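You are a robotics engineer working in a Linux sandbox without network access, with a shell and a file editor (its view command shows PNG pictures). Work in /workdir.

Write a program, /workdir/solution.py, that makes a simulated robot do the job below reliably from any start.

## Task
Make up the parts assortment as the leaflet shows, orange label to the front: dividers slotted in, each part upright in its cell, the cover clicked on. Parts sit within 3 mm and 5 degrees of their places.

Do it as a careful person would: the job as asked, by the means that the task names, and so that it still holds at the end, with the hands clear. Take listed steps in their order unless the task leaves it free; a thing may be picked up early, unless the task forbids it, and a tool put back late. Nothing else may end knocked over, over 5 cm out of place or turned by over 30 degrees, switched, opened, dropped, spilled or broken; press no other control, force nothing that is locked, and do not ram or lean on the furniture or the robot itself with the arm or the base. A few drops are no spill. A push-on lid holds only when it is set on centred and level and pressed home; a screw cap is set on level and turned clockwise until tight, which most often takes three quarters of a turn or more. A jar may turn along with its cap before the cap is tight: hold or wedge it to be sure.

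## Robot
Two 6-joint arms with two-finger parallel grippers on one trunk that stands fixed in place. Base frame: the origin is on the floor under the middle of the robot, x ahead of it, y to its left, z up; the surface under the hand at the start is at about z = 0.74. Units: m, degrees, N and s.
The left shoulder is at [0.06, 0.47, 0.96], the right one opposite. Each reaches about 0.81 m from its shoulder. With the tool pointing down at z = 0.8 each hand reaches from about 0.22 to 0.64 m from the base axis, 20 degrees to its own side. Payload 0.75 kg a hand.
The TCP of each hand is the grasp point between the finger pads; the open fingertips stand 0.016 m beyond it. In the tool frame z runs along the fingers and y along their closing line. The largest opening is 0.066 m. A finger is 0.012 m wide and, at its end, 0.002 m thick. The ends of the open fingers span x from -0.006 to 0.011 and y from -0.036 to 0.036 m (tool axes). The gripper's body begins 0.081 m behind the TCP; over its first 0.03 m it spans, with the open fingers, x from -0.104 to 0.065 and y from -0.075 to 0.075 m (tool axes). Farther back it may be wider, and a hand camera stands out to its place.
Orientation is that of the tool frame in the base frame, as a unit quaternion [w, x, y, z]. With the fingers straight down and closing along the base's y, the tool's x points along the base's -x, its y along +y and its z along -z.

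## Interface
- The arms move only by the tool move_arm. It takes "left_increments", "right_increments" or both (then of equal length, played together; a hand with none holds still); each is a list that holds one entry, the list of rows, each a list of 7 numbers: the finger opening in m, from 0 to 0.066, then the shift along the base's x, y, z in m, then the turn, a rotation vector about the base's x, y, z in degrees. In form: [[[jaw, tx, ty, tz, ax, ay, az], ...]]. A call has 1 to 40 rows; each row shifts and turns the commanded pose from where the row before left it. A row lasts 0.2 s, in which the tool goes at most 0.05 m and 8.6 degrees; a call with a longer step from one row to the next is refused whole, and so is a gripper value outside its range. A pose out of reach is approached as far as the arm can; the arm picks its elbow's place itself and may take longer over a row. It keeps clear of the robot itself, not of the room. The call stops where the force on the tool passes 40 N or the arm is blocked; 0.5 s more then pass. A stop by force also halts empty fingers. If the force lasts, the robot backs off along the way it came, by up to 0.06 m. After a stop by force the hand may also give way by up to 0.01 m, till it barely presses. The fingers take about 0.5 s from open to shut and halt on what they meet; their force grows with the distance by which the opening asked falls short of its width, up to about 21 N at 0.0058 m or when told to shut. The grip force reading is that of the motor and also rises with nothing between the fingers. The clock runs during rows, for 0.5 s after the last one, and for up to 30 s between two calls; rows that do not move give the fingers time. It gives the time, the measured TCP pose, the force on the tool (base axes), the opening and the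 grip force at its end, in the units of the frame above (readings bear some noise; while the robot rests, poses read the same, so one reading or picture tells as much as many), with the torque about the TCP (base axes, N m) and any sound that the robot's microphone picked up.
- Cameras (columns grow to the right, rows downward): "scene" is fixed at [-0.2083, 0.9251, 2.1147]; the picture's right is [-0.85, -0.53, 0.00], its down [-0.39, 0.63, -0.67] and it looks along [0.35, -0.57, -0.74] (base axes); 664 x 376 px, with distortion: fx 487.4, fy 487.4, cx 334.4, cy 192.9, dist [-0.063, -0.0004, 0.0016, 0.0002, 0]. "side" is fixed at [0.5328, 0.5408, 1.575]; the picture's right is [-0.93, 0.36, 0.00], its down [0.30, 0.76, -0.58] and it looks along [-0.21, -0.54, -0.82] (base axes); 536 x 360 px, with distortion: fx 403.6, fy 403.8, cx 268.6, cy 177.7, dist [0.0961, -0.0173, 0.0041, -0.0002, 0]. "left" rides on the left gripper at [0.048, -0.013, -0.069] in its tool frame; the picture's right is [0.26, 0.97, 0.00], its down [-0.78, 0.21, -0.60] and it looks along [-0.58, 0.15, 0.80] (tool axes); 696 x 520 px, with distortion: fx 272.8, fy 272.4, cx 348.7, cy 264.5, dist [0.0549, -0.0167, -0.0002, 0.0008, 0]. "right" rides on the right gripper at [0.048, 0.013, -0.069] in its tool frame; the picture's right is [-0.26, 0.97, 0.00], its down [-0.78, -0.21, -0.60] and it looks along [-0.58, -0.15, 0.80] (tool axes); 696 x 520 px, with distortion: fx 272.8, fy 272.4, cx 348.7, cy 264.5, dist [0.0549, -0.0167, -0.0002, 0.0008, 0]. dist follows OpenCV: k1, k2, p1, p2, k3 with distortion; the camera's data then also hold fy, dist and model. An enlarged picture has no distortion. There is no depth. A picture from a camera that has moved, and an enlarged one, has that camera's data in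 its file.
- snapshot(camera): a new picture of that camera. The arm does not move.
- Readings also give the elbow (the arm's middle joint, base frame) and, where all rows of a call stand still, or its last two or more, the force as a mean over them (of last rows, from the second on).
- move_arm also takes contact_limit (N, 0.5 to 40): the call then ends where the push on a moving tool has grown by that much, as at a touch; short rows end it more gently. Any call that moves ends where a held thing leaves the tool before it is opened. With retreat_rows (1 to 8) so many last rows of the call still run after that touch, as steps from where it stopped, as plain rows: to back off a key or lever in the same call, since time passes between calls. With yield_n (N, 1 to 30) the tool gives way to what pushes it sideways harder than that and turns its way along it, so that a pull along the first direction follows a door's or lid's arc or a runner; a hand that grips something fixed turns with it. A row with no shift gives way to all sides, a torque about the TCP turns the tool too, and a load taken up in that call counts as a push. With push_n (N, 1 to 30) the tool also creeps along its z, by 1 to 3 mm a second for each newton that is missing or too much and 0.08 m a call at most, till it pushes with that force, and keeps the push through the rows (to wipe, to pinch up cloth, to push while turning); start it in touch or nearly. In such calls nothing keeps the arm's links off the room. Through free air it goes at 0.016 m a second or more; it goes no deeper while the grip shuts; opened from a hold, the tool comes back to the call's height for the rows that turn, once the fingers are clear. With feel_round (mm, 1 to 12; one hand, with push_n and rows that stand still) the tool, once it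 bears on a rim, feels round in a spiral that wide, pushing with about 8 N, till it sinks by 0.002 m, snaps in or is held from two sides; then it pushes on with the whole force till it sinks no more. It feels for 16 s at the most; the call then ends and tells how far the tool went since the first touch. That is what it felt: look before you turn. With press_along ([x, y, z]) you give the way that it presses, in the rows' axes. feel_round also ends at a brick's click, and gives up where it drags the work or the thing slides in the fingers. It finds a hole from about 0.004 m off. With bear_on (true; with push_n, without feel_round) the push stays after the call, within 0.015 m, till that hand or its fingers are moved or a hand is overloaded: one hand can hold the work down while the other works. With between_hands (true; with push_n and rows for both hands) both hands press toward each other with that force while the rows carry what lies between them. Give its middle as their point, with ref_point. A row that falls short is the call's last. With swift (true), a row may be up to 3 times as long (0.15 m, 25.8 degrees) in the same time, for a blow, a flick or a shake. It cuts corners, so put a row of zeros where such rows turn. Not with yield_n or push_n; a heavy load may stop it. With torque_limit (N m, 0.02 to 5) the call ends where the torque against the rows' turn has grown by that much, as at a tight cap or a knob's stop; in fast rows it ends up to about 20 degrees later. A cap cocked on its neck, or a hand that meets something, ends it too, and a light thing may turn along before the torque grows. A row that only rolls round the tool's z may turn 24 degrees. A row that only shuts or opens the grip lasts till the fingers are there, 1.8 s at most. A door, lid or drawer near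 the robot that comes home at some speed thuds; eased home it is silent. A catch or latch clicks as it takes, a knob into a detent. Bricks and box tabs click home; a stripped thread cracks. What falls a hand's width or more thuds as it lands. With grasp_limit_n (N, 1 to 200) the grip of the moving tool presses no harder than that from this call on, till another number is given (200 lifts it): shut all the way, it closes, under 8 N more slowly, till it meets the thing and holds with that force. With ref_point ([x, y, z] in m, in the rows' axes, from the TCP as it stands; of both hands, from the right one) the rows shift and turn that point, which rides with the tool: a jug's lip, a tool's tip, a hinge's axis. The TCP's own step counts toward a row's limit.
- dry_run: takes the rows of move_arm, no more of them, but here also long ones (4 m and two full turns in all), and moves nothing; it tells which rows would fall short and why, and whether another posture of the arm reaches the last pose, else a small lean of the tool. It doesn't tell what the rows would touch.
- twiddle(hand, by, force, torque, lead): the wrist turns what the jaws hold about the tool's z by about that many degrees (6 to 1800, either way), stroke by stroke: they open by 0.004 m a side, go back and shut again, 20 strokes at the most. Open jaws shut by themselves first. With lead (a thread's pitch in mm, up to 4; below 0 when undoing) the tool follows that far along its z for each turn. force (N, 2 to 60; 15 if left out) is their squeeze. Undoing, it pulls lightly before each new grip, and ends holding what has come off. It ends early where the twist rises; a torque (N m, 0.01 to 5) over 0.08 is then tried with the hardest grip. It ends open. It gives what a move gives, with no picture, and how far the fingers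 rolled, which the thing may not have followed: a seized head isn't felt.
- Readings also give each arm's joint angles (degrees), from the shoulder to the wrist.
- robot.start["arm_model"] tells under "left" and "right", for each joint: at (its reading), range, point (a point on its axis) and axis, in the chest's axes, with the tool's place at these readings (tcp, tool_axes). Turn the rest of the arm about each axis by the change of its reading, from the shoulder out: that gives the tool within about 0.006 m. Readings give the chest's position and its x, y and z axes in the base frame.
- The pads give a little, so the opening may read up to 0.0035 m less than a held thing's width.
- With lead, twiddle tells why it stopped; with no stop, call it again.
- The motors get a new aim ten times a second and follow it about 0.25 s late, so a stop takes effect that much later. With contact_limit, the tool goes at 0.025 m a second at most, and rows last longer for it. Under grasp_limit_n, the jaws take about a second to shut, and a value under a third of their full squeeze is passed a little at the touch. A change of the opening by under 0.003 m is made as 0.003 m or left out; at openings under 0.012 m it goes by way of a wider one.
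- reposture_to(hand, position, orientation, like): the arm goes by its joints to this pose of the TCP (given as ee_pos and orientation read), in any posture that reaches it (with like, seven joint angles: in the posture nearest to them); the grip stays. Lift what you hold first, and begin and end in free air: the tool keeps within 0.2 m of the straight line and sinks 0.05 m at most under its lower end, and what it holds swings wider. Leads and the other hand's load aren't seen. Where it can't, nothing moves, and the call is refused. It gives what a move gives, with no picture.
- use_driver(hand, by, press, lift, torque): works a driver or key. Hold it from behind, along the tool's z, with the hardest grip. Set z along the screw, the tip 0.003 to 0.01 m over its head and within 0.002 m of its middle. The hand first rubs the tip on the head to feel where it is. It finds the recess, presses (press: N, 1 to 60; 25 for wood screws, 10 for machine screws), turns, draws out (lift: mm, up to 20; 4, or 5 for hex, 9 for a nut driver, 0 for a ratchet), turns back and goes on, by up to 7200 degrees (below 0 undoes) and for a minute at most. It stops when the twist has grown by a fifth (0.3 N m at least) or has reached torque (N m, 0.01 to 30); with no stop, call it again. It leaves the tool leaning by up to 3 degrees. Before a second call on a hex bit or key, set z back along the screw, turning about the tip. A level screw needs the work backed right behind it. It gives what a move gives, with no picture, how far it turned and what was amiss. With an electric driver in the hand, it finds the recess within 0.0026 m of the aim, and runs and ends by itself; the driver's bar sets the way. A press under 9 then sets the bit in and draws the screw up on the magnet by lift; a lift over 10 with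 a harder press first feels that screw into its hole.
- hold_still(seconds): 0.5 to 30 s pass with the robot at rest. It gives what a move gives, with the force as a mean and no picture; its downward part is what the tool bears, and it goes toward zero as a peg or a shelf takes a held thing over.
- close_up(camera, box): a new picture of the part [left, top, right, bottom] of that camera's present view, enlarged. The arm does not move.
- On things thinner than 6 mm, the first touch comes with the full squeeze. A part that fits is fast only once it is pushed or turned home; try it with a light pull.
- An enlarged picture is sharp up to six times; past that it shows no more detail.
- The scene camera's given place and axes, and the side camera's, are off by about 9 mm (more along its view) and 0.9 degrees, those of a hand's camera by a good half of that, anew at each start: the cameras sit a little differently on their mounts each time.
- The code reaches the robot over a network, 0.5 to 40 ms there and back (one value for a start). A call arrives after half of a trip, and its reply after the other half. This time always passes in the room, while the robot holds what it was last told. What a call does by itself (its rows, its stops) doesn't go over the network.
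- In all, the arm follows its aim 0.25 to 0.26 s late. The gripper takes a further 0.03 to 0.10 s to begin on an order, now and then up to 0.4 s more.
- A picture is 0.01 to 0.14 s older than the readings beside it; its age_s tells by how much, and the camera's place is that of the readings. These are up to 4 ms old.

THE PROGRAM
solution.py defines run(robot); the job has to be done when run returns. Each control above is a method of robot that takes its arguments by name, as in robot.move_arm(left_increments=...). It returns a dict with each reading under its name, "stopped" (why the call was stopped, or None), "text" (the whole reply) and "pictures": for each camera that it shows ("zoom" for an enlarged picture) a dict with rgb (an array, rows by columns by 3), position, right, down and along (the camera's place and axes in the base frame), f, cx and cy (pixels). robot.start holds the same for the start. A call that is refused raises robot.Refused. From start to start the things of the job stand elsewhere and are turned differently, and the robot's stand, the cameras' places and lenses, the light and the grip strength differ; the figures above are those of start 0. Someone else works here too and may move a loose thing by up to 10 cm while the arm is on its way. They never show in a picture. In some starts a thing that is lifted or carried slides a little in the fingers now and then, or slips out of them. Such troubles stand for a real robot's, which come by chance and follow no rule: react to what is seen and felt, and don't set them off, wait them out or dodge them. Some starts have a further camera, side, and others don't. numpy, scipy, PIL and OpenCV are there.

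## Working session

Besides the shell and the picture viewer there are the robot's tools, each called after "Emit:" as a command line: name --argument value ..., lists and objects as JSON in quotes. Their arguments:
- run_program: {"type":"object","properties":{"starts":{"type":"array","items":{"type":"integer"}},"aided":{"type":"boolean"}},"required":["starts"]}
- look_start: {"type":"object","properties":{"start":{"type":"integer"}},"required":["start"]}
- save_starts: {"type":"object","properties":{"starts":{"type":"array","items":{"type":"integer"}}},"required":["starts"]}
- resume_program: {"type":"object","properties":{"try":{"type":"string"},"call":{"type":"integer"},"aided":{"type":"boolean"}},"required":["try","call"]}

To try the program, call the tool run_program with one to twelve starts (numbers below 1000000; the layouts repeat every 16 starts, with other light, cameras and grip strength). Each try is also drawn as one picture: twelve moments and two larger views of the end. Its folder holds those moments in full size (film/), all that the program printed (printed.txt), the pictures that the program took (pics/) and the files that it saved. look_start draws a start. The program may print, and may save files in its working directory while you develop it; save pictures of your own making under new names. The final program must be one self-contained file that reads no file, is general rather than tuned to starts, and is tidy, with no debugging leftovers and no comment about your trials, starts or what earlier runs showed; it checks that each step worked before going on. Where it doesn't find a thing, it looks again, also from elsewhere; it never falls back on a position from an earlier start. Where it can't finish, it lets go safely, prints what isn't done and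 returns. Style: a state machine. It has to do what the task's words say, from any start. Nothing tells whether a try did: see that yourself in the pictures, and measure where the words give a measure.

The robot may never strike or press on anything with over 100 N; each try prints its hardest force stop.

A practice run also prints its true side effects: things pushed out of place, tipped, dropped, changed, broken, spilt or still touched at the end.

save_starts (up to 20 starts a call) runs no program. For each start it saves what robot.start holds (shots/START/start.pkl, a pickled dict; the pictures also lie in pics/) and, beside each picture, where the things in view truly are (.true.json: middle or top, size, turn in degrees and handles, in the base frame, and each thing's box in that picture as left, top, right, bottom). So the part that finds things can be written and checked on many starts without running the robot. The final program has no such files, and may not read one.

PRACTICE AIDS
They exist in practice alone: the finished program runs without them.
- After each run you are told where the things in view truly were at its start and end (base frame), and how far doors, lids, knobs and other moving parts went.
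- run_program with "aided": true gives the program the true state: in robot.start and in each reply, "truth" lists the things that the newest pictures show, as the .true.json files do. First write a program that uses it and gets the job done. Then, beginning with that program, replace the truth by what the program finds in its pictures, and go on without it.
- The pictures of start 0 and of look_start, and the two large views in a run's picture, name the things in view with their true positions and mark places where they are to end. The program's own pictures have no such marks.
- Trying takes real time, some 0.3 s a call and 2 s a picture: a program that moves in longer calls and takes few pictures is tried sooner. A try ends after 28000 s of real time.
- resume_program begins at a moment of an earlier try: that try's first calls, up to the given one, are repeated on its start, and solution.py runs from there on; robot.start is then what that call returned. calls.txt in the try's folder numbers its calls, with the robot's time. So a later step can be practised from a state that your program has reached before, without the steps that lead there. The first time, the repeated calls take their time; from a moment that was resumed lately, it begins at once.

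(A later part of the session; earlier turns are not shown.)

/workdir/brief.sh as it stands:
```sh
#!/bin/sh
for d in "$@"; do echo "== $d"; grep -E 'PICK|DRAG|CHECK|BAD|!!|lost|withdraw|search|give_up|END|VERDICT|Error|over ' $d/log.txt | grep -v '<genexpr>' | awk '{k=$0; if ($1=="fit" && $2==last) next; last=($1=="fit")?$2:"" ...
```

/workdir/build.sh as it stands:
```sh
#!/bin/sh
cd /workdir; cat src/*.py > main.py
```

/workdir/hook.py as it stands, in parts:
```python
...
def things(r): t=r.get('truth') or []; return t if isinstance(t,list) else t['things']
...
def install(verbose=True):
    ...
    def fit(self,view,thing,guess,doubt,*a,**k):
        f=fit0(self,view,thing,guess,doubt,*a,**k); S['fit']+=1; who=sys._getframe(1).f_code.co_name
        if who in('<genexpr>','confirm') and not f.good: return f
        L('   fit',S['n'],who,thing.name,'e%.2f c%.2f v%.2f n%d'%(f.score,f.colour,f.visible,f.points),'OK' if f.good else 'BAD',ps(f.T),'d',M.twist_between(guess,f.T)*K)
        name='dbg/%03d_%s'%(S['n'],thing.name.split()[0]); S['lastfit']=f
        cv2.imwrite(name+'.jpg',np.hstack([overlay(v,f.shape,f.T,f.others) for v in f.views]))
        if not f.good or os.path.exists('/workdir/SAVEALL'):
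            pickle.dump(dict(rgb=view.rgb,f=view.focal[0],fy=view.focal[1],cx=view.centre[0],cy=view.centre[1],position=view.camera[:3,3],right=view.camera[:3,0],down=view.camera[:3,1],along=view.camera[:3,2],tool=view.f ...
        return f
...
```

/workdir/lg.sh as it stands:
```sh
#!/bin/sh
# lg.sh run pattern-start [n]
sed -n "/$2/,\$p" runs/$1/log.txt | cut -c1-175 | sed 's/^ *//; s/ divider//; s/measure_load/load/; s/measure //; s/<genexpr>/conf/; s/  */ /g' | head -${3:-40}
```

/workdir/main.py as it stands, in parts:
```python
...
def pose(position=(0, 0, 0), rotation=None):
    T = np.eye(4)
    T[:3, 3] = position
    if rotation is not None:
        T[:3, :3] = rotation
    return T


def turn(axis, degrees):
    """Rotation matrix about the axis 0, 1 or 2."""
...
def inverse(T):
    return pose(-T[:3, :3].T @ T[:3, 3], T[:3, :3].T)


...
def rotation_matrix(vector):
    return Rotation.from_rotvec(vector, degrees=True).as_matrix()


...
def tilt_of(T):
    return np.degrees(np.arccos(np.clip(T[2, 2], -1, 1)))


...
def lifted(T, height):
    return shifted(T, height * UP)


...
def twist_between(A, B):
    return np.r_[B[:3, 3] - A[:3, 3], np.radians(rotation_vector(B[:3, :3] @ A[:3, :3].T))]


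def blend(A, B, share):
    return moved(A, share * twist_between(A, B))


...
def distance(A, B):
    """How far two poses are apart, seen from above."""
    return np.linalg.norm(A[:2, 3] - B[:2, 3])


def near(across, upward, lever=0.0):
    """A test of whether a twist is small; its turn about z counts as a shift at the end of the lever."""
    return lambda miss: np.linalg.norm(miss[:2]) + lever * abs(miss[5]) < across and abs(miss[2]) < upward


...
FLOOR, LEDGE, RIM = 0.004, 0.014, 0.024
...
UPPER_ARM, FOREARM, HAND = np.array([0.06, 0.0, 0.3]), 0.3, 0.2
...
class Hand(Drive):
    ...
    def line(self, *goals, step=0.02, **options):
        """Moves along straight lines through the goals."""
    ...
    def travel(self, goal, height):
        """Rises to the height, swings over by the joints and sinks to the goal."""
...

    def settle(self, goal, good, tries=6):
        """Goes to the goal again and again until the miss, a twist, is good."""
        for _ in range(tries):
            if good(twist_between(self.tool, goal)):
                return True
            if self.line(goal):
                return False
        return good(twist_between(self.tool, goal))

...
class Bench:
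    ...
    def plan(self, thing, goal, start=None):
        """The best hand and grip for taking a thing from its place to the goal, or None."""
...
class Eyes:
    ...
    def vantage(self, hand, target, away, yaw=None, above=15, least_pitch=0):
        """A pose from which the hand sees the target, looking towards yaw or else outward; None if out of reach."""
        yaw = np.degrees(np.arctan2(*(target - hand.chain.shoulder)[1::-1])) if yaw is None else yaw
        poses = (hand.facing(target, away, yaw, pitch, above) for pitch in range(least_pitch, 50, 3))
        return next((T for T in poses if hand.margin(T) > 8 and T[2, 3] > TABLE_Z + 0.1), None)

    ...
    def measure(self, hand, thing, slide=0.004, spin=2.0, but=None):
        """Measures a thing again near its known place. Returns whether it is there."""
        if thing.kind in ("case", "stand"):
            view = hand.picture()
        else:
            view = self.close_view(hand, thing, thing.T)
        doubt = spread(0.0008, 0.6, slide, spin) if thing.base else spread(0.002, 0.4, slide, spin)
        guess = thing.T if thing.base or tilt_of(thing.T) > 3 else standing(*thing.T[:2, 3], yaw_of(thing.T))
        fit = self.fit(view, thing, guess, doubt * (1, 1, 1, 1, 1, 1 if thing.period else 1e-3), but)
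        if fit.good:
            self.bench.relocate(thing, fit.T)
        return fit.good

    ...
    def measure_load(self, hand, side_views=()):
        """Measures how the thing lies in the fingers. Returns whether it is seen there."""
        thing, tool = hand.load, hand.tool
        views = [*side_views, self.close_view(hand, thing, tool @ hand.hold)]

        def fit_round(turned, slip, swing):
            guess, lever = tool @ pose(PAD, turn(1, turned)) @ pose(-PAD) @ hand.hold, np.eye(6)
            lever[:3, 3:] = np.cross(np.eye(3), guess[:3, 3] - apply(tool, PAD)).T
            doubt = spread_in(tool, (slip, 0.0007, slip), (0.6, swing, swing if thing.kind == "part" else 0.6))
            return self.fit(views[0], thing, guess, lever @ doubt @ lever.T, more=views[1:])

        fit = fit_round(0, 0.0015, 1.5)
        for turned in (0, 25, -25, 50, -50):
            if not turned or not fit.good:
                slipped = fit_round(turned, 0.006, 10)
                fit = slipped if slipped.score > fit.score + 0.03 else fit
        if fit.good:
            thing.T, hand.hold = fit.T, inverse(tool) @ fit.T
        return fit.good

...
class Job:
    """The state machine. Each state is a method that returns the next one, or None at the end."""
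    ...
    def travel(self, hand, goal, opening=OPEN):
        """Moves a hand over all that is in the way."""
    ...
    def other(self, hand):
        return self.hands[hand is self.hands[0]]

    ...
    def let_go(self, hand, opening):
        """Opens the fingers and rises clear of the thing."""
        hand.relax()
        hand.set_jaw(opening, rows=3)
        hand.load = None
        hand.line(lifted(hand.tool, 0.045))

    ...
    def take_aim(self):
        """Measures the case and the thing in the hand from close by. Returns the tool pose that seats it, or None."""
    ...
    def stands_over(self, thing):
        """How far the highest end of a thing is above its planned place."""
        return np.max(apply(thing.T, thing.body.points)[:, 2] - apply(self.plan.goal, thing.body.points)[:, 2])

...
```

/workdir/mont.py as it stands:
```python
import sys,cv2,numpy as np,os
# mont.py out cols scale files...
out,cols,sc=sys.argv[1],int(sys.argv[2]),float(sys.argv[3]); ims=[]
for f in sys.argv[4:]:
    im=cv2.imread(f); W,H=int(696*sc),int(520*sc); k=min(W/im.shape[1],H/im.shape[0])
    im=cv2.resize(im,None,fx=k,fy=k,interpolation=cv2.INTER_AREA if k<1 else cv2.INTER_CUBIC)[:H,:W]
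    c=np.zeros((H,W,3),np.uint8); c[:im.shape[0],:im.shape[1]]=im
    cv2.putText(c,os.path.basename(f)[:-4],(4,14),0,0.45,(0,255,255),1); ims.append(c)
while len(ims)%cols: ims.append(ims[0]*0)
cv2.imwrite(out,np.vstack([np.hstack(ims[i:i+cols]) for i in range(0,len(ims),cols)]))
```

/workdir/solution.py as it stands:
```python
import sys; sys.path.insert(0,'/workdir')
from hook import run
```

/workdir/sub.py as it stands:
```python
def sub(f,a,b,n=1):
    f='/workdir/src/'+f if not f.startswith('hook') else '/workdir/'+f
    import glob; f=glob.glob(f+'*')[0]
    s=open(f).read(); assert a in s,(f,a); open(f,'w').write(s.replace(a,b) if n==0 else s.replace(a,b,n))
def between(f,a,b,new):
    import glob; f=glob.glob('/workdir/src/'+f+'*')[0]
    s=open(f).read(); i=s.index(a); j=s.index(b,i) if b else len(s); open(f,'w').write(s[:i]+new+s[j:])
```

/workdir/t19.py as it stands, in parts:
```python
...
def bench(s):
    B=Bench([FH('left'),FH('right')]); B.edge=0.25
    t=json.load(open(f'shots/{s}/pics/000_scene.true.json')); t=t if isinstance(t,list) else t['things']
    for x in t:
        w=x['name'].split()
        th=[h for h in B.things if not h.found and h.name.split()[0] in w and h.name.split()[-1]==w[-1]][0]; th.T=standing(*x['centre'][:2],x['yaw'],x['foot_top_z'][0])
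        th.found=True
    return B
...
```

```bash
cd /workdir; sh brief.sh runs/023_start{2,3,8}
```

```text
== runs/023_start2
search 55 t64|DRAG 81 case right p7 c-6.5|PICK 93 white right p0 c2.1|over 20.4|over 20.2|over 15.3|CHECK white True [-0.13 -0.2 0.1 -0.21 0.09 -0.12]|PICK 146 white right p0 c1.7|over 12.3|CHECK white True [ 0.04 -0.49 0.19 -0.23 -0.01 0.04]|PICK 175 orange right p1 c1.8|over 13.8|CHECK orange True [ 0.91 0.31 0.15 -0.03 0.29 0.27]|PICK 203 orange right p0 c2.3|over 17.5|over 15.3|CHECK orange True [ 0.6 0.54 0.35 -0.03 0.16 0.13]|PICK 240 yellow transformer left p21 c3.5|PICK 257 yellow transformer left p21 c3.4|CHECK yellow transformer True [-0.22 0.17 -1.42 0.06 0.65 0.08]|PICK 277 red spool right p28 c3.8|CHECK red spool True [ 0.11 -0.38 -0.52 0.88 0.51 -0. ]|PICK 300 silver capacitor left p14 c0.7|CHECK silver capacitor False [-1.62 1.34 -0.91 0.08 -0.04 0.03]|PICK 323 silver capacitor left p14 c1.6|CHECK silver capacitor True [-1.57 -0.55 -0.93 0.23 -0.1 0.05]|PICK 346 pink capacitor left p14 c1.5|CHECK pink capacitor True [ 0.59 -0.6 -0.36 -0.29 -0.17 -0.61]|PICK 366 copper choke left p0 c1.4|CHECK copper choke True [-0.89 -0.55 0.59 0.15 -0.7 -0. ]|PICK 389 green lamp left p14 c1.4|fit 407 fit_round green lamp e0.47 c0.44 v1.00 n357 BAD (337.7 49.1 10.1 y0.2 t1.2)|!! 412 None [] OOR [ 10.9 -10.5 3.6]|fit 417 green lamp e0.22 c0.37 v1.00 n98 BAD (323.3 55.0 5.0 y2.4 t0.7)|CHECK green lamp False [0. 0. 0. 0. 0. 0.]|search 417 t440|give_up 450 t484|END 452 calls 229 fits 486s real 45s cpu not found: green lamp|VERDICT FAIL 16 case [0.334, 0.004, 0.752] -87.0 long:1.4/0/0/t0 long:0.8/0/0/t0 short:0.7/0/0/t0 short:0.6/0/0/t0 silver:2.8/0/0/t0 red:2.9/0/0/t0 yellow:0.8/0/0/t0 BAD green:7.5/0/-7/t65 copper:2.0/0/0/t0 pink:1.1/-1/0/t0 BAD gold:127.1/-54/-4/t0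 BAD cream:296.9/0/-4/t0 BAD fluted:535.2/0/-4/t0 BAD clear:345.7/2/-14/t0|
== runs/023_start3
search 53 t65|search 132 t136|give_up 210 t210|END 212 calls 132 fits 212s real 26s cpu not found: cover|VERDICT FAIL 16 case [0.421, -0.034, 0.752] -95.0 BAD long:266.1/19/0/t0 BAD long:247.4/19/0/t0 BAD short:208.8/-71/0/t0 BAD short:193.4/-71/0/t0 BAD silver:387.6/-82/-4/t0 BAD red:106.4/0/-4/t0 BAD yellow:226.2/6/-4/t0 BAD green:249.2/0/-4/t0 BAD copper:256.1/0/-4/t0 BAD pink:426.5/-64/-4/t0 BAD gold:195.2/30/-4/t0 BAD cream:161.9/0/-4/t0 BAD fluted:289.7/0/-4/t0 BAD clear:244.2/-1/-14/t0|
== runs/023_start8
search 58 t68|DRAG 80 case right p0 c-7.7|DRAG 93 case right p0 c-7.7|PICK 104 white right p0 c2.1|over 21.3|over 21.3|over 20.3|over 20.2|over 20.4|over 21.2|withdraw 188 t197|over 11.0|CHECK white True [-0.22 0.4 0.41 -0.28 0.19 0.1 ]|PICK 210 white right p0 c1.8|over 13.2|CHECK white True [ 0.2 0.46 0.51 -0.13 -0.07 -0.06]|PICK 240 orange right p0 c1.9|over 13.1|CHECK orange True [ 0.04 -0.06 0.45 -0.05 0.17 0.27]|PICK 269 orange right p1 c2.3|over 13.6|CHECK orange True [-0.85 0.35 0.54 -0.06 -0.05 0.27]|PICK 303 yellow transformer left p21 c3.8|CHECK yellow transformer True [-0.82 1.07 -1.09 -0.2 0.35 -0.11]|PICK 329 red spool left p20 c2.1|CHECK red spool True [-1.05 0.23 0.13 -0.32 -0.78 0. ]|PICK 356 silver capacitor left p0 c0.8|CHECK silver capacitor True [ 0.72 -1.01 -1.99 0.06 -0.55 0.78]|PICK 383 pink capacitor left p14 c1.4|CHECK pink capacitor True [-0.04 -0.54 -0.06 -0.38 0. -0.71]|PICK 408 copper choke left p21 c2.2|CHECK copper choke True [ 0.04 -0.22 -0.14 -0.29 -0.36 -0. ]|PICK 434 green lamp left p0 c1.4|CHECK green lamp True [-0.88 -0.56 -1.23 -0.44 0.18 -0. ]|PICK 457 gold heat sink left p0 c1.3|CHECK gold heat sink False [-0.95 -1.87 -0.34 -0.47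 -0.03 -0.74]|PICK 476 gold heat sink left p1 c3.3|CHECK gold heat sink True [-0.96 0.22 -0.53 0.43 -0.01 0.18]|PICK 498 cream rheostat left p7 c2.3|CHECK cream rheostat True [-0.15 -0.89 0.09 -0.28 -0.37 -0. ]|PICK 523 black knob right p35 c4.5|fit 542 case e0.54 c0.27 v0.10 n222 BAD (340.4 -8.2 0.6 y-90.9 t0.7)|withdraw 542 t555|CHECK black knob True [ 0.09 -0.14 0.55 0.2 0.42 -0. ]|CHECK yellow transformer True [ 0.13 1.22 -1.88 0.11 -0.17 0.12]|CHECK red spool True [-0.87 0.08 0.57 -0.37 -0.97 -0.01]|CHECK silver capacitor True [ 0.61 0.62 -1.03 0.07 -0. 0.76]|CHECK pink capacitor True [-0.07 -1.12 -0.59 -0.38 0.05 -0.47]|CHECK copper choke True [ 0.26 -0.32 1.9 -0.94 -1.39 -0. ]|CHECK green lamp True [-0.63 -0.67 -0.85 -0.7 -0.4 0. ]|CHECK gold heat sink False [-1.49 5.37 -0.37 -0.33 1.2 0.54]|CHECK cream rheostat True [-1.03 -1.33 0.23 -0.71 0.01 0. ]|CHECK black knob True [ 0.27 -0.57 0.25 -0.2 -0.06 -0. ]|PICK 578 gold heat sink left p1 c3.6|CHECK gold heat sink False [-1.1 -2.89 -0.69 -0.05 -0.06 -0.04]|PICK 605 gold heat sink left p0 c3.6|CHECK gold heat sink False [-1.58 1.87 -0.27 -0.12 -0.6 0.04]|PICK 629 gold heat sink left p1 c3.5|CHECK gold heat sink True [-0.02 -0.43 -0.73 0.45 -0. 0.04]|CHECK yellow transformer True [ 0.41 0.97 -1.99 0.09 -0.35 0.16]|CHECK red spool True [-0.91 0.07 0.78 -0.35 -1.06 -0.01]|CHECK silver capacitor True [ 0.34 0.72 -1.01 0.25 0.28 0.95]|CHECK pink capacitor True [-0.03 -1.2 -0.75 -0.41 0.09 -0.46]|CHECK copper choke False [ 0.36 -0.33 2.48 -1.05 -1.63 -0. ]|CHECK green lamp True [-0.51 -0.75 -0.62 -0.78 -0.68 0. ]|fit 665 gold heat sink e0.59 c0.00 v0.08 n102 BAD (290.2 49.8 2.7 y-90.7 t0.9)|CHECK gold heat sink False [-0.02 -0.43 -0.73 0.45 -0. 0.04]|CHECK cream rheostat False [-1.59 -1.46 -0.17 -0.86 0.85 0.01]|CHECK black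 knob True [ 0.27 -0.72 0.06 -0.24 -0.08 -0. ]|PICK 669 copper choke right p2 c3.2|CHECK copper choke True [-0.76 -0.8 0.76 -0.27 -0.69 -0.18]|PICK 696 gold heat sink left p1 c3.8|CHECK gold heat sink False [-0.11 -2.33 -0.35 0.46 0.16 0.05]|PICK 720 gold heat sink left p1 c3.6|CHECK gold heat sink True [-0.11 -0.24 -0.33 0.37 -0.04 0.11]|give_up 741 t937|END 742 calls 402 fits 949s real 266s cpu the cream rheostat can't be reached|VERDICT FAIL 16 case [0.342, -0.006, 0.752] -91.0 long:0.7/0/0/t0 long:0.7/0/0/t0 short:0.7/0/0/t1 short:0.7/0/0/t0 silver:0.1/1/0/t0 red:1.0/0/0/t0 yellow:2.1/0/0/t0 green:1.0/0/0/t0 copper:1.4/0/0/t0 pink:0.0/-1/0/t0 gold:1.0/0/0/t0 cream:1.3/0/0/t0 fluted:0.1/0/0/t0 BAD clear:299.5/7/-14/t0|
```

```bash
cd /workdir; sh lg.sh 023_start2 'PICK.*green' 34; python3 mont.py my/m.png 3 0.7 $(ls runs/023_start2/dbg/*green.jpg | tail -6)
```

```text
PICK 389 t403 green lamp left pitch 14 cost 1.4 (622.7 244.0 -1.8 y4.4 t0.0) -> (335.0 51.0 3.7 y-0.0 t0.1)
fit 391 green lamp e0.88 c0.56 v1.00 n274 OK (623.8 238.2 -0.0 y4.4 t0.1) d [ 1.1 -5.79 -0.01 -0.08 -0.12 -0. ]
fit 393 green lamp e0.87 c0.52 v1.00 n349 OK (623.5 238.4 -0.0 y4.4 t0.2) d [-0.38 0.18 -0.03 -0.15 -0.02 -0. ]
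settle 397 True [-0.4 1.6 -0.0|-0.2] [-1.6 0.9 -0.3|0.1] [1.8 0.3 0.5|0.0] [-1.1 1.9 0.7|0.1] [1.1 -0.9 1.1|0.2]
jaw 398 0.0 -> 32.6 moved [-0.82 -0.2 0.14]
settle 399 True [0.0 0.0 35.0|0.0] [1.2 -1.3 2.8|0.1]
fit 400 fit_round green lamp e0.82 c0.38 v1.00 n347 OK (622.5 239.5 32.4 y5.4 t0.6) d [ 0.6 -0.08 0.29 -0.38 0.04 1.11]
fit 400 fit_round green lamp e0.82 c0.38 v1.00 n351 OK (622.5 239.5 32.4 y7.6 t0.6) d [ 0.6 -0.12 0.28 -0.45 0.09 3.26]
carry 400 t412
fit 402 fit_round green lamp e0.62 c0.34 v1.00 n355 OK (335.6 47.2 67.9 y0.4 t0.7) d [0.04 0.1 0.34 0.01 0.42 0.29]
fit 402 fit_round green lamp e0.62 c0.34 v1.00 n353 OK (335.6 47.2 67.9 y1.2 t0.7) d [0.03 0.1 0.34 0.01 0.45 1.1 ]
fit 403 case e0.82 c0.64 v0.42 n330 OK (335.7 -4.6 0.4 y-90.0 t0.1) d [ 0.77 -0.6 0.43 -0.08 -0.07 0.03]
lower 403 t417
settle 404 True [0.2 2.9 -4.0|-0.4] [1.0 -0.0 -0.8|0.3]
fit 406 case e0.78 c0.73 v0.29 n197 OK (335.8 -4.4 0.4 y-90.2 t0.5) d [ 0.09 0.21 0.38 -0.45 0.03 -0.21]
fit 407 fit_round green lamp e0.47 c0.44 v1.00 n357 BAD (337.7 49.1 10.1 y0.2 t1.2) d [ 0.32 -0.03 -0.29 -0.54 -0.72 0.32]
fit 407 fit_round green lamp e0.48 c0.44 v1.00 n351 BAD (337.6 48.9 10.2 y4.2 t1.5) d [ 0.17 -0.29 -0.21 -1.09 -0.46 4.32]
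fit 407 fit_round green lamp e0.48 c0.42 v1.00 n351 BAD (339.3 48.6 10.3 y-2.5 t4.9) d [ 11.66 -6.52 -1.35 -15.07 -25.43 -2.59]
fit 407 fit_round green lamp e0.48 c0.42 v1.00 n352 BAD (339.3 48.5 10.2 y-2.5 t5.0) d [-7.28 5.07 -3.84 11.79 16.57 -2.05]
fit 407 fit_round green lamp e0.25 c0.50 v0.97 n311 BAD (330.1 61.9 5.9 y-13.4 t33.2) d [ 10.79 1.64 -11.66 -5.91 -17.16 -16.19]
fit 407 fit_round green lamp e0.60 c0.34 v1.00 n155 OK (356.1 35.5 20.3 y-4.7 t47.8) d [ 2.47 -3.55 -1.71 2.19 1.58 -3.9 ]
!! 412 None [] OOR [ 10.9 -10.5 3.6]
line 412 out of reach miss [-0.2 -3.18 -0.04 0.5 0.7 -1.13] F [10.9, -10.5, 3.6] w 0.0326
settle 412 False [1.9 0.0 -4.9|4.1] [-3.8 -1.3 -1.3|-0.5] [-1.6 -0.6 -5.5|-0.2] [-1.1 -3.0 -0.9|-0.9] [0.3 -3.1 -2.2|-1.0]
release 412 t433
jaw 414 41.6 -> 41.4 moved [-0.1 0.1 0.1]
fit 416 case e0.82 c0.53 v0.30 n299 OK (328.8 1.4 -0.3 y-87.6 t0.5) d [-7.02 5.75 -0.34 0.46 0.18 2.59]
fit 417 green lamp e0.22 c0.37 v1.00 n98 BAD (323.3 55.0 5.0 y2.4 t0.7) d [-3.2 -1.29 0.85 0.23 -0.2 -0. ]
CHECK green lamp False [0. 0. 0. 0. 0. 0.]
search 417 t440
give_up 450 t484
END 452 calls 229 fits 486s real 45s cpu not found: green lamp
VERDICT FAIL 16 case [0.334, 0.004, 0.752] -87.0 long:1.4/0/0/t0 long:0.8/0/0/t0 short:0.7/0/0/t0 short:0.6/0/0/t0 silver:2.8/0/0/t0 red:2.9/0/0/t0 yellow:0.8/0/0/t0 BAD green
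```

View /workdir/my/m.png

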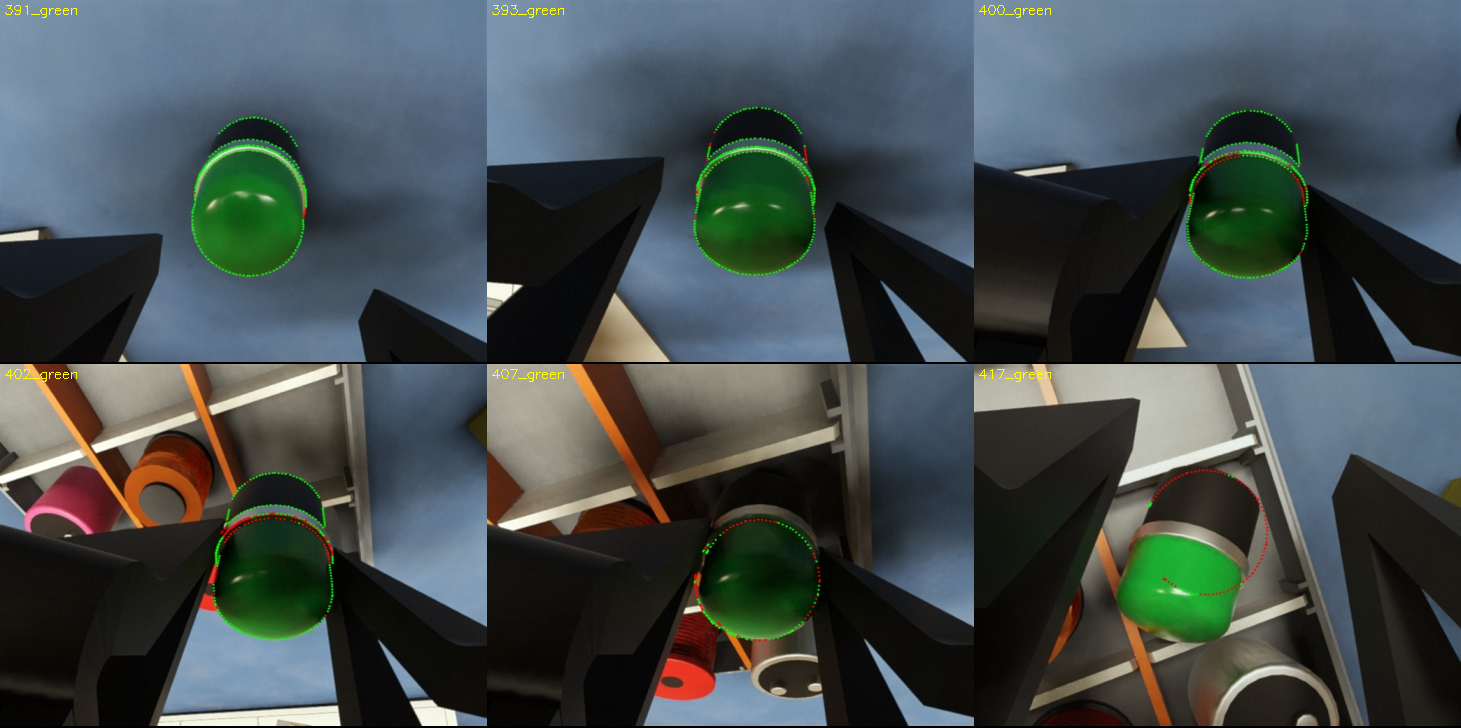

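```bash
cd /workdir; sh lg.sh 023_start8 'PICK.*white' 110 | grep -E 'settle|line|over|PICK|round' | awk '$3!="fit_round" || (++n%2==0)' | sed 's/fit_round white//; s/OK//' | cut -c1-120 | head -48
```

```text
PICK 104 t112 white right pitch 0 cost 2.1 (313.4 -248.2 5.8 y-59.8 t0.2) -> (369.5 -0.6 4.5 y-90.2 t0.1)
settle 109 True [-0.5 1.2 -1.1|-0.2]
settle 111 True [0.0 0.0 35.0|0.0] [-2.6 -1.6 -1.8|0.1]
fit 118  e0.75 c0.73 v0.95 n280  (366.4 1.6 28.1 y-90.4 t1.6) d [-0.52 1.09 -0.73 1.45 -0.37 -0.1 ]
settle 124 True [1.8 -2.2 -1.7|0.2] [0.1 0.8 -0.5|-0.2] [-0.4 -2.4 0.1|0.2] [0.1 1.1 1.6|0.1] [-0.1 0.5 5.1|-0.3] [-0.7 
line 125 None miss [-1.2 -1.27 -5.05 -0.16 0.14 0.07] F [-0.3, 0.6, 4.8] w 0.0019
fit 128  e0.74 c0.72 v0.95 n287  (369.4 0.7 21.3 y-90.1 t3.0) d [ 0.13 0.64 0.23 2.73 -0.1 0.17]
over 21.3 miss [ 1.48 3.03 17.27 2.88 -0.25 0.18]
fit 132  e0.76 c0.75 v0.94 n267  (368.8 -4.6 34.0 y-90.4 t0.1) d [ 0.58 0.24 0.05 0.3 -0.25 -0.09]
settle 136 True [-1.3 -1.6 -7.6|-0.4] [-0.3 -1.6 0.3|0.0] [1.0 0.7 1.5|0.2] [1.2 1.0 1.0|0.2] [0.7 -0.3 2.3|-0.0]
line 137 None miss [-0.7 -2.83 -6.86 -0.49 0.13 -0.03] F [-7.2, -10.3, 4.2] w 0.0019
fit 140  e0.77 c0.71 v0.95 n279  (368.1 -2.9 22.9 y-90.7 t1.8) d [-0.14 0.09 0.12 1.15 -0.11 -0. ]
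over 21.3 miss [ 0.07 2.39 19.01 1.62 -0.29 0.05]
fit 144  e0.79 c0.74 v0.94 n263  (368.8 -6.3 33.8 y-90.9 t0.3) d [ 0.12 0.51 -0.06 0.01 -0.12 -0.07]
settle 152 False [-0.3 0.6 -7.4|0.1] [-1.9 -0.3 0.9|-0.0] [0.5 0.3 1.8|0.3] [-0.6 1.6 -0.1|0.2] [0.1 -1.2 -0.6|-0.1] [0.
line 153 None miss [-0.1 0.62 0.71 0.16 0.02 0.15] F [2.3, 2.5, 4.2] w 0.0019
fit 156  e0.75 c0.69 v0.92 n266  (368.3 -8.1 15.2 y-90.6 t6.6) d [-0.42 -1.92 0.04 -6.54 0.04 0.36]
over 20.3 miss [ 0.49 -2.74 11.11 -6.54 -0. 0.29]
fit 160  e0.72 c0.75 v0.94 n271  (366.4 -4.9 25.1 y-91.3 t1.3) d [ 0.12 -0.48 0.15 -1.15 -0.08 -0.31]
settle 163 True [0.5 -0.9 1.6|0.6] [0.8 0.9 2.0|0.2] [0.6 0.4 1.2|-0.4] [-0.3 -0.6 -0.1|-0.1]
line 164 None miss [ 0.04 0.35 -3.63 -0.08 0.1 0.28] F [-0.7, -1.5, 4.6] w 0.0019
fit 167  e0.71 c0.75 v0.93 n280  (366.9 -6.6 19.9 y-91.2 t3.2) d [-0.02 -1.14 0.06 -3.39 0.01 -0.21]
over 20.2 miss [-0.92 -1.21 15.72 -3.22 -0.09 -0.44]
fit 171  e0.74 c0.79 v0.94 n302  (366.6 -5.3 31.2 y-90.6 t0.8) d [ 1.04 -0.31 -0.05 -0.95 -0.08 0.19]
settle 172 True [1.3 -1.6 -4.6|-0.1] [0.4 -0.5 0.6|-0.3]
line 173 None miss [-0.27 0.04 -2.96 -0.2 -0.03 0.13] F [1.5, 2.2, 4.9] w 0.0019
fit 176  e0.72 c0.77 v0.93 n284  (367.7 -7.2 19.3 y-91.1 t3.7) d [-0.45 -0.87 0.13 -4.11 -0.09 -0.26]
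over 20.4 miss [-0.14 -2.29 15.15 -3.72 0.02 -0.38]
fit 180  e0.69 c0.80 v0.94 n279  (369.2 -6.8 29.9 y-90.9 t1.7) d [-0.2 -0.44 -0.21 -1.5 -0.03 0.14]
settle 184 True [-1.4 1.0 -3.3|0.2] [1.3 -1.4 -0.5|0.0] [2.0 0.4 1.6|-0.1] [-0.5 2.2 -0.1|-0.1] [-0.1 -0.4 -0.7|-0.1]
line 185 None miss [-1.14 -2.12 -6.05 -0.93 0.38 0.2 ] F [-2.0, 0.5, 5.0] w 0.0019
fit 188  e0.66 c0.78 v0.95 n290  (369.1 -2.4 22.5 y-91.0 t2.3) d [-0.1 -0.03 0.22 1.13 -0.04 -0.07]
over 21.2 miss [ 1.18 2.68 18.24 2.09 -0.5 -0.35]
fit 197  e0.70 c0.80 v0.95 n285  (367.7 -2.1 34.3 y-90.5 t1.2) d [-0.31 0.35 -0.36 0.51 -0.04 0.05]
settle 200 True [-0.2 -3.1 -7.7|-0.3] [0.4 1.5 -0.1|-0.1] [-1.6 -0.8 -0.4|0.3] [-0.3 0.8 0.9|0.1]
line 201 None miss [-0.28 -0.16 1.22 -0.04 0.08 0.22] F [0.7, 1.2, 2.8] w 0.0019
fit 204  e0.66 c0.76 v0.93 n285  (368.0 -5.3 14.9 y-91.0 t0.2) d [ 0.37 0.18 -0.02 -0.18 -0.09 0.02]
over 11.0 miss [ 0.38 -0.16 10.9 -0.1 -0.32 -0.31]
line 205 None miss [ 0.09 -0.62 -4.36 -0.23 -0.01 0.18] F [-5.2, -6.0, 7.6] w 0.0019
PICK 210 t221 white right pitch 0 cost 1.8 (339.7 -231.4 4.6 y-59.5 t0.4) -> (316.8 -4.4 4.4 y-90.9 t0.1)
settle 216 True [-0.7 -0.8 -0.3|0.3]
settle 218 True [0.0 0.0 35.0|0.0] [1.0 0.6 -2.0|0.2]
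```

```bash
cd /workdir; cat > e.py <<'E'
from sub import *
sub('50','''    def settle(self, goal''','''    def wiggle(self, goal, degrees, rows):
        """Moves slowly to the goal while the wrist circles, which works a thing into a close fit."""
        start, wrist = self.tool, pose((0, 0, HAND))
        circle = [pose(rotation=rotation_matrix(turn(2, 72 * k) @ (degrees, 0, 0))) for k in range(1, rows)] + [pose()]
        return self.line(*(blend(start, goal, (k + 1) / rows) @ inverse(wrist) @ T @ wrist for k, T in enumerate(circle)), free=False)

    def settle(self, goal''')
between('70','        fit = fit_round(0, 0.0015, 1.5)','        if fit.good:\n            thing.T, hand.hold','''        def evidence(fit):
            return (fit.score - 0.3) * fit.points

        fit = fit_round(0, 0.0015, 1.5)
        for turned in (0, 25, -25, 50, -50):
            if not turned or not fit.good:
                slipped = fit_round(turned, 0.006, 10)
                fit = slipped if slipped.good and evidence(slipped) > 1.1 * evidence(fit) else fit
        fit.good |= fit.score > 0.35 and near(0.002, 0.002)(twist_between(tool @ hand.hold, fit.T))
''')
sub('hook.py',"""who=sys._getframe(1).f_code.co_name""","""who=sys._getframe(1).f_code.co_name.replace('fit_round','load')""")
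E
python3 e.py; sh build.sh
cat > ex2.py <<'E'
import hook, main as M, numpy as np
from main import *
L=hook.L
def insert(self):
    _, hand, thing, _, goal = self.plan
    helper, depth = self.other(hand), RIM - thing.seat[2, 3]
    watch = self.eyes.vantage(helper, self.case.middle, 0.41, -55 * np.sign(helper.chain.shoulder[1]), above=-22)
    if watch is not None: self.travel(helper, watch)
    tool = goal @ inverse(hand.hold); k=self.bench.steps.index(thing); N={0:18,1:0,2:18,3:0}[k]
    for attempt in range(N+8):
        hand.line(lifted(tool, depth + 0.007))
        tool = self.take_aim()
        if tool is None: break
        deg=(0,0.35,0.7)[attempt%3] if attempt<N else 0.35
        hand.settle(lifted(tool, depth + 0.0035), near(0.0012, 0.003, lever=0.08), tries=8)
        hand.wiggle(lifted(tool, depth - 0.008),deg,14)
        before=self.case.T
        entered = self.take_aim()
        if entered is None: break
        tool = entered; o=self.stands_over(thing)
        L('TRY',k,deg,int(o<depth-0.003),'%.1f'%(o*1e3),'%.1f'%tilt_of(thing.T),twist_between(self.plan.goal,thing.T)[:2]*1e3,'case moved %.1f'%(distance(before,self.case.T)*1e3))
        if o < depth - 0.003 and attempt>=N:
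            hand.line(lifted(tool, -0.004), free=False)
            if hand.tool[2, 3] < tool[2, 3] + 0.002:
                if k==2: self.let_go(hand,0.014); return None
                return self.release
    return self.withdraw
def entry(robot):
    M.Job.insert=insert
    job=M.Job(robot); job.missing=lambda:[t for t in job.bench.things[:-1] if not t.found and not (t.base and not t.base.found)]
    job.run()
def run(robot): hook.run(robot,entry)
E
echo "import sys; sys.path.insert(0,'/workdir')
from ex2 import run" > solution.py
```

```text
(no output)
```

Emit:
run_program --starts '[8,3]'

```text
start 8: the program ran to its end; ended at 620 s after 576 calls; force stops 0; side effects: none; picture: runs/024_start8/film.png
truly, at the start (base frame, m): grey assortment case middle [0.408, 0.044, 0.752], turned -164.0 degrees; long white divider middle [0.311, -0.247, 0.754], turned -60.0 degrees; long white divider middle [0.339, -0.23, 0.754], turned -60.0 degrees; short orange divider middle [0.368, -0.214, 0.754], turned -60.0 degrees; short orange divider middle [0.397, -0.198, 0.754], turned -60.0 degrees; silver capacitor middle [0.522, 0.373, 0.763], turned -165.0 degrees; red wire spool middle [0.562, 0.084, 0.758], turned -51.0 degrees; yellow transformer middle [0.46, 0.393, 0.759], turned 101.0 degrees; green pilot lamp middle [0.328, 0.466, 0.761], turned 52.0 degrees; copper choke middle [0.601, 0.156, 0.758], turned 102.0 degrees; pink capacitor middle [0.567, 0.238, 0.761], turned 104.0 degrees; gold heat sink middle [0.398, 0.299, 0.757], turned -146.0 degrees; cream rheostat middle [0.605, 0.344, 0.763], turned 144.0 degrees; fluted black knob middle [0.571, -0.012, 0.757], turned 88.0 degrees; clear cover middle [0.542, -0.229,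 0.775], turned -84.0 degrees; divider stand middle [0.354, -0.222, 0.745], turned -60.0 degrees
truly, at the end (base frame, m): grey assortment case middle [0.325, -0.026, 0.752], turned -92.0 degrees; long white divider middle [0.351, -0.027, 0.754], turned -92.0 degrees; long white divider middle [0.3, -0.025, 0.754], turned -92.0 degrees; short orange divider middle [0.325, -0.053, 0.754], turned 178.0 degrees; short orange divider middle [0.395, -0.2, 0.754], turned -61.0 degrees; silver capacitor middle [0.522, 0.373, 0.763], turned -165.0 degrees; red wire spool middle [0.562, 0.084, 0.758], turned -51.0 degrees; yellow transformer middle [0.46, 0.393, 0.759], turned 101.0 degrees; green pilot lamp middle [0.328, 0.466, 0.761], turned 52.0 degrees; copper choke middle [0.601, 0.156, 0.758], turned 102.0 degrees; pink capacitor middle [0.567, 0.238, 0.761], turned 104.0 degrees; gold heat sink middle [0.398, 0.299, 0.757], turned -146.0 degrees; cream rheostat middle [0.605, 0.344, 0.763], turned 144.0 degrees; fluted black knob middle [0.571, -0.012, 0.757], turned 88.0 degrees; clear cover middle [0.542, -0.229, 0.775], turned -84.0 degrees; divider stand middle [0.351, -0.223, 0.745], turned -61.0 degrees

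start 3: the program ran to its end; ended at 745 s after 693 calls; force stops 0; side effects: none; picture: runs/024_start3/film.png
truly, at the start (base frame, m): grey assortment case middle [0.421, -0.034, 0.752], turned -95.0 degrees; long white divider middle [0.29, -0.276, 0.754], turned -76.0 degrees; long white divider middle [0.322, -0.268, 0.754], turned -76.0 degrees; short orange divider middle [0.354, -0.26, 0.754], turned -76.0 degrees; short orange divider middle [0.386, -0.252, 0.754], turned -76.0 degrees; silver capacitor middle [0.381, 0.392, 0.763], turned 3.0 degrees; red wire spool middle [0.578, -0.032, 0.758], turned -172.0 degrees; yellow transformer middle [0.488, 0.132, 0.759], turned 91.0 degrees; green pilot lamp middle [0.328, 0.25, 0.761], turned 145.0 degrees; copper choke middle [0.513, 0.205, 0.758], turned 143.0 degrees; pink capacitor middle [0.596, 0.298, 0.761], turned 21.0 degrees; gold heat sink middle [0.243, 0.169, 0.757], turned -65.0 degrees; cream rheostat middle [0.349, 0.131, 0.763], turned -31.0 degrees; fluted black knob middle [0.588, 0.101, 0.757], turned -110.0 degrees; clear cover middle [0.531, -0.252, 0.775], turned -96.0 degrees; divider stand middle [0.338, -0.264, 0.745], turned -76.0 degrees
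truly, at the end (base frame, m): grey assortment case middle [0.328, -0.004, 0.752], turned -90.0 degrees; long white divider middle [0.354, -0.004, 0.754], turned -90.0 degrees; long white divider middle [0.303, -0.004, 0.754], turned 90.0 degrees; short orange divider middle [0.328, -0.031, 0.754], turned 180.0 degrees; short orange divider middle [0.387, -0.252, 0.754], turned -77.0 degrees; silver capacitor middle [0.381, 0.392, 0.763], turned 3.0 degrees; red wire spool middle [0.578, -0.032, 0.758], turned -172.0 degrees; yellow transformer middle [0.488, 0.132, 0.759], turned 91.0 degrees; green pilot lamp middle [0.328, 0.25, 0.761], turned 145.0 degrees; copper choke middle [0.513, 0.205, 0.758], turned 143.0 degrees; pink capacitor middle [0.596, 0.298, 0.761], turned 21.0 degrees; gold heat sink middle [0.243, 0.169, 0.757], turned -65.0 degrees; cream rheostat middle [0.349, 0.131, 0.763], turned -31.0 degrees; fluted black knob middle [0.588, 0.101, 0.757], turned -110.0 degrees; clear cover middle [0.531, -0.253, 0.775], turned -96.0 degrees; divider stand middle [0.339, -0.264, 0.745], turned -77.0 degrees
```

```bash
cd /workdir; cat > tr.sh <<'E'
for d in "$@"; do grep TRY $d/log.txt | awk '{k=$2" "$3; r[k]=r[k]" "($4==1?"ok":"X")"("$6")"} END{for(k in r) print k":"r[k]}' | sort; done
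E
sh tr.sh runs/024_start{8,3}
```

```text
0 0.35: ok(0.1) ok(0.1) ok(0.6) ok(0.2) ok(0.2) ok(0.5) ok(0.7)
0 0.7: ok(1.0) ok(1.3) X(4.6) ok(1.0) ok(0.2) X(6.1)
0 0: ok(0.2) ok(0.4) X(3.9) X(5.1) X(1.7) ok(0.1)
1 0.35: X(3.7) ok(0.4)
2 0.35: X(3.5) ok(0.7) ok(0.4) ok(0.6) ok(0.5) X(0.2) ok(0.5)
2 0.7: ok(0.9) ok(0.5) ok(0.5) ok(0.6) ok(1.0) ok(0.4)
2 0: X(2.0) X(1.0) X(0.3) ok(0.3) ok(0.4) ok(0.8)
0 0.35: X(2.1) ok(0.4) X(2.1) ok(0.4) ok(0.4) ok(0.6) X(4.4) X(3.5) ok(0.5)
0 0.7: X(4.5) X(3.6) X(3.1) ok(0.5) X(3.1) X(3.8)
0 0: X(2.6) ok(0.2) ok(0.2) ok(0.1) ok(0.2) X(5.4)
1 0.35: X(4.5) X(4.9) X(2.1) X(4.3) X(4.3) X(3.7) X(3.3) X(5.9) ok(2.2)
2 0.35: ok(0.2) X(1.3) ok(0.3) ok(0.5) X(1.3) X(3.3) X(1.3) X(1.4) X(0.6) ok(0.4)
2 0.7: ok(1.2) ok(0.3) X(2.2) X(1.2) ok(0.7) X(2.4)
2 0: ok(1.0) ok(0.4) X(1.1) X(2.4) X(0.2) X(1.3)
```

```bash
cd /workdir; grep -E 'PICK|  over|  line' runs/024_start3/log.txt | sed 's/  */ /g; s/ F .*//; s/None miss//' | awk '/line/{printf "%s %s %s %s | ", $3,$4,$5,$6; next} {print}' | cut -c1-130 | sed -n '2,32p'
```

```text
[-0.53 -0.93 -5.03 -0.34 |  over 21.1 miss [ 0.64 1.26 17.36 2.63 -0.63 0.08]
[-1.53 -4.02 -5.86 -0.92 |  over 21.1 miss [ 1.93 4.72 18.09 2.13 -0.59 0.17]
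[-2.35 -1.33 -1.83 -0.49 |  over 20.3 miss [ 0.71 -3.15 14. -4.49 0.15 -0.34]
[-0.54 0.09 -2.72 -0.11 |  over 14.8 miss [ 0.11 0.03 14.69 -0.06 0.07 -0.03]
[ 1.36 0.88 -1.13 |  over 13.6 miss [-0.22 -0.81 13.15 -0.31 0.05 0.08]
[-0.14 0.04 -3.06 -0.24 |  over 20.3 miss [-0.49 -3.69 15.2 -3.61 0.09 -0.37]
[ 0.12 -0.19 -0.54 |  over 12.7 miss [-0.16 0.33 12.33 0.24 -0.1 0.03]
[-0.26 -5.29 -5.98 -0.9 |  over 21.3 miss [ 0.75 5.59 18.25 2.11 -0.65 0.21]
[-1.44 -2.42 -4.96 -0.67 |  over 21.1 miss [ 1.54 3.46 16.55 3.21 -0.46 0.41]
[-0.1 -0.52 0.4 -0.06 |  over 11.4 miss [ 0.05 0.24 11.39 -0.06 -0.28 -0.15]
[ 0.2 0.84 1.79 |  over 11.0 miss [ 0.63 -0.64 10.47 -0.41 -0.33 -0.05]
[-0.5 1.15 -0.65 0.07 |  over 13.2 miss [ 0.57 -0.23 12.74 0.36 0.05 0.07]
[-0.1 -0.17 -0.7 -0.06 |  over 13.1 miss [ 0.17 0.03 13. -0.06 -0.35 -0.15]
[-0.47 -0.33 0.26 -0.05 |  over 12.0 miss [ 0.64 0.36 11.71 -0.16 0.11 -0.01]
[ 0.24 -0.71 -3.79 |  over 19.9 miss [-1.64 -2.84 15.62 -2.99 0.56 0.44]
[-0.19 0.3 -1.78 -0.28 |  over 20.5 miss [-0.64 -1.33 12.94 -5.38 0.45 -0.22]
[ 0.61 1.3 0.92 |  over 12.1 miss [ 0.21 -0.23 11.55 0.39 0.21 0.04]
[-0.06 -1.73 -3.65 -0.5 |  over 21.3 miss [ 0.61 4.03 15.93 3.8 -0.37 0.55]
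[-1.52 -2.42 -2.28 -0.81 |  over 21.4 miss [ 1.81 3.35 15.07 4.47 -0.68 0.38]
[-1.02 -2.07 -3.87 -0.47 |  over 21.3 miss [ 1.2 2.96 16.26 3.55 -0.55 -0.23]
[ 0.44 -0.36 0.35 |  over 12.1 miss [ 0.23 0.22 11.62 -0.39 -0.35 0.1 ]
[-0.34 -0.78 -4.64 -0.12 | PICK 319 t351 white divider right pitch 1 cost 1.8 (316.0 -272.0 4.1 y-76.1 t0.6) -> (311.1 -3.2 4.1 y-
[ 0.02 -1.09 -2.2 |  over 19.9 miss [ 0.33 4.22 14.53 3.82 0.05 -0.3 ]
[-1.43 -0.67 -1.37 -0.29 |  over 19.7 miss [ 1.78 4.18 13.92 4.11 -0.06 0.3 ]
[ 0.19 -0.37 -6.82 |  over 19.6 miss [-0.32 -1.71 19.09 0.37 -0.05 -0.27]
[-1.11 -0.13 -2.4 -0.3 |  over 19.6 miss [ 1.33 1.4 14.69 3.52 -0.11 -0.17]
[-1.78 -2.14 -2.85 -0.34 |  over 19.6 miss [ 2.49 3.03 14.86 3.36 -0.09 0.22]
[ 0.4 -2.56 -3.59 |  over 20.5 miss [-0.09 4.23 16.1 3.16 -0.02 0.18]
[-1.83 -2.18 -4.43 -0.93 |  over 20.1 miss [ 2.25 2.79 16.42 2.62 -0.15 -0.33]
[-0.79 -0.99 -0.52 -0.29 |  over 20.2 miss [ 1.36 2.16 12.18 5.72 0.34 -0.11]
[-1.22 -1.57 -1.25 -0.43 |  over 14.5 miss [ 1.05 0.32 13.84 0.47 -2.1 0.15]
```

```bash
cd /workdir; sed -n '/PICK 319/,$p' runs/024_start3/log.txt | sed 's/  */ /g; s/ divider//' | cut -c1-140 | sed -n '12,42p' | grep -v side_view
```

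```text
 fit 333 load white e0.63 c0.70 v0.95 n280 OK (314.7 -4.2 24.3 y-90.9 t2.1) d [ 1.33 -1.22 -3.75 0.87 -0.1 -0.02]
 fit 333 load white e0.64 c0.70 v0.95 n279 OK (314.7 -4.6 24.2 y-90.9 t2.1) d [ 1.37 -1.6 -3.83 0.89 -0.14 -0.02]
 settle 335 True [-4.5 2.4 1.8|0.5] [2.2 2.0 -0.5|-0.2] [0.1 0.7 0.3|0.1]
 line 336 None miss [ 0.02 -1.09 -2.2 -0.37 -0.19 0.2 ] F [-1.6, -2.9, 4.5] w 0.0018
 fit 337 measure case e0.81 c0.53 v0.34 n253 OK (335.8 -2.3 -0.7 y-90.3 t1.9) d [-0.06 0.16 -0.73 0.32 -1.9 0.06]
 fit 339 load white e0.69 c0.63 v0.95 n281 OK (310.5 2.0 17.0 y-90.7 t4.5) d [ 0.4 3.07 0.2 3.62 -0.27 -0.05]
 fit 339 load white e0.69 c0.63 v0.95 n279 OK (310.4 2.0 17.0 y-90.6 t4.6) d [ 0.35 3.07 0.24 3.72 -0.28 0.05]
 over 19.9 miss [ 0.33 4.22 14.53 3.82 0.05 -0.3 ]
TRY 1 0.35 0 19.9 4.5 [0.33 4.22] case moved 0.2
 fit 341 measure case e0.81 c0.61 v0.44 n289 OK (335.9 -4.1 -1.0 y-89.9 t1.9) d [ 0.14 -1.78 -1.04 0.29 -1.83 0.4 ]
 fit 343 load white e0.73 c0.63 v0.96 n267 OK (309.6 -6.0 29.0 y-90.2 t2.1) d [-0.18 -2.77 -0.76 0.04 -0.35 0.08]
 fit 343 load white e0.73 c0.63 v0.95 n270 OK (309.6 -6.2 29.0 y-90.2 t2.1) d [-0.16 -2.92 -0.78 0.05 -0.4 0.09]
 settle 345 True [0.8 1.9 -3.3|0.3] [1.0 -0.9 -1.3|0.3] [-0.2 -0.5 0.8|-0.2]
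 line 346 None miss [-1.43 -0.67 -1.37 -0.29 -0. 0.07] F [0.0, -1.3, 4.4] w 0.0018
 fit 347 measure case e0.82 c0.58 v0.37 n257 OK (335.7 -3.6 -0.8 y-90.0 t1.9) d [-0.18 0.46 -0.84 0.38 -1.89 -0.04]
 fit 349 load white e0.71 c0.62 v0.95 n278 OK (311.9 0.5 16.2 y-89.7 t4.9) d [ 0.17 3.83 0.75 3.9 -0.12 0.33]
 fit 349 load white e0.70 c0.62 v0.95 n281 OK (311.9 0.6 16.3 y-89.7 t5.0) d [ 0.14 3.91 0.78 3.97 -0.12 0.4 ]
 over 19.7 miss [ 1.78 4.18 13.92 4.11 -0.06 0.3 ]
TRY 1 0.35 0 19.7 4.9 [1.78 4.18] case moved 0.5
 fit 351 measure case e0.78 c0.67 v0.49 n295 OK (335.9 -5.5 -0.9 y-89.6 t1.8) d [ 0.11 -1.84 -0.94 0.3 -1.81 0.33]
 fit 353 load white e0.74 c0.63 v0.95 n264 OK (309.9 -3.1 31.3 y-90.1 t2.2) d [ 0.03 -0.42 -0.23 0.1 -0.24 -0.16]
 fit 353 load white e0.75 c0.64 v0.95 n272 OK (309.9 -6.6 31.3 y-90.0 t2.4) d [ 0.06 -3.94 -0.27 0.22 -0.44 -0.01]
 settle 360 True [0.5 -2.5 -5.5|0.5] [1.1 -0.9 1.1|0.0] [-0.1 1.5 0.3|-0.1] [-1.6 -0.7 -0.3|-0.2] [0.4 1.1 0.4|0.0] [1.0 1.8 0.5|-0.0] [-0.8
 line 361 None miss [ 0.19 -0.37 -6.82 -0.13 -0.03 0.17] F [-2.8, -3.9, 10.5] w 0.0018
 fit 362 measure case e0.81 c0.64 v0.44 n265 OK (336.0 -5.3 -1.2 y-89.6 t1.9) d [ 0.12 0.21 -1.24 0.34 -1.9 0.05]
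 fit 364 load white e0.72 c0.61 v0.95 n274 OK (310.0 -7.2 21.0 y-89.9 t2.1) d [ 0.01 -1.96 -0.06 0.27 -0.17 -0.04]
```

```bash
cd /workdir; python3 mont.py my/m.png 1 1.0 runs/024_start3/dbg/{343,349}_white.jpg
```

```text
(no output)
```

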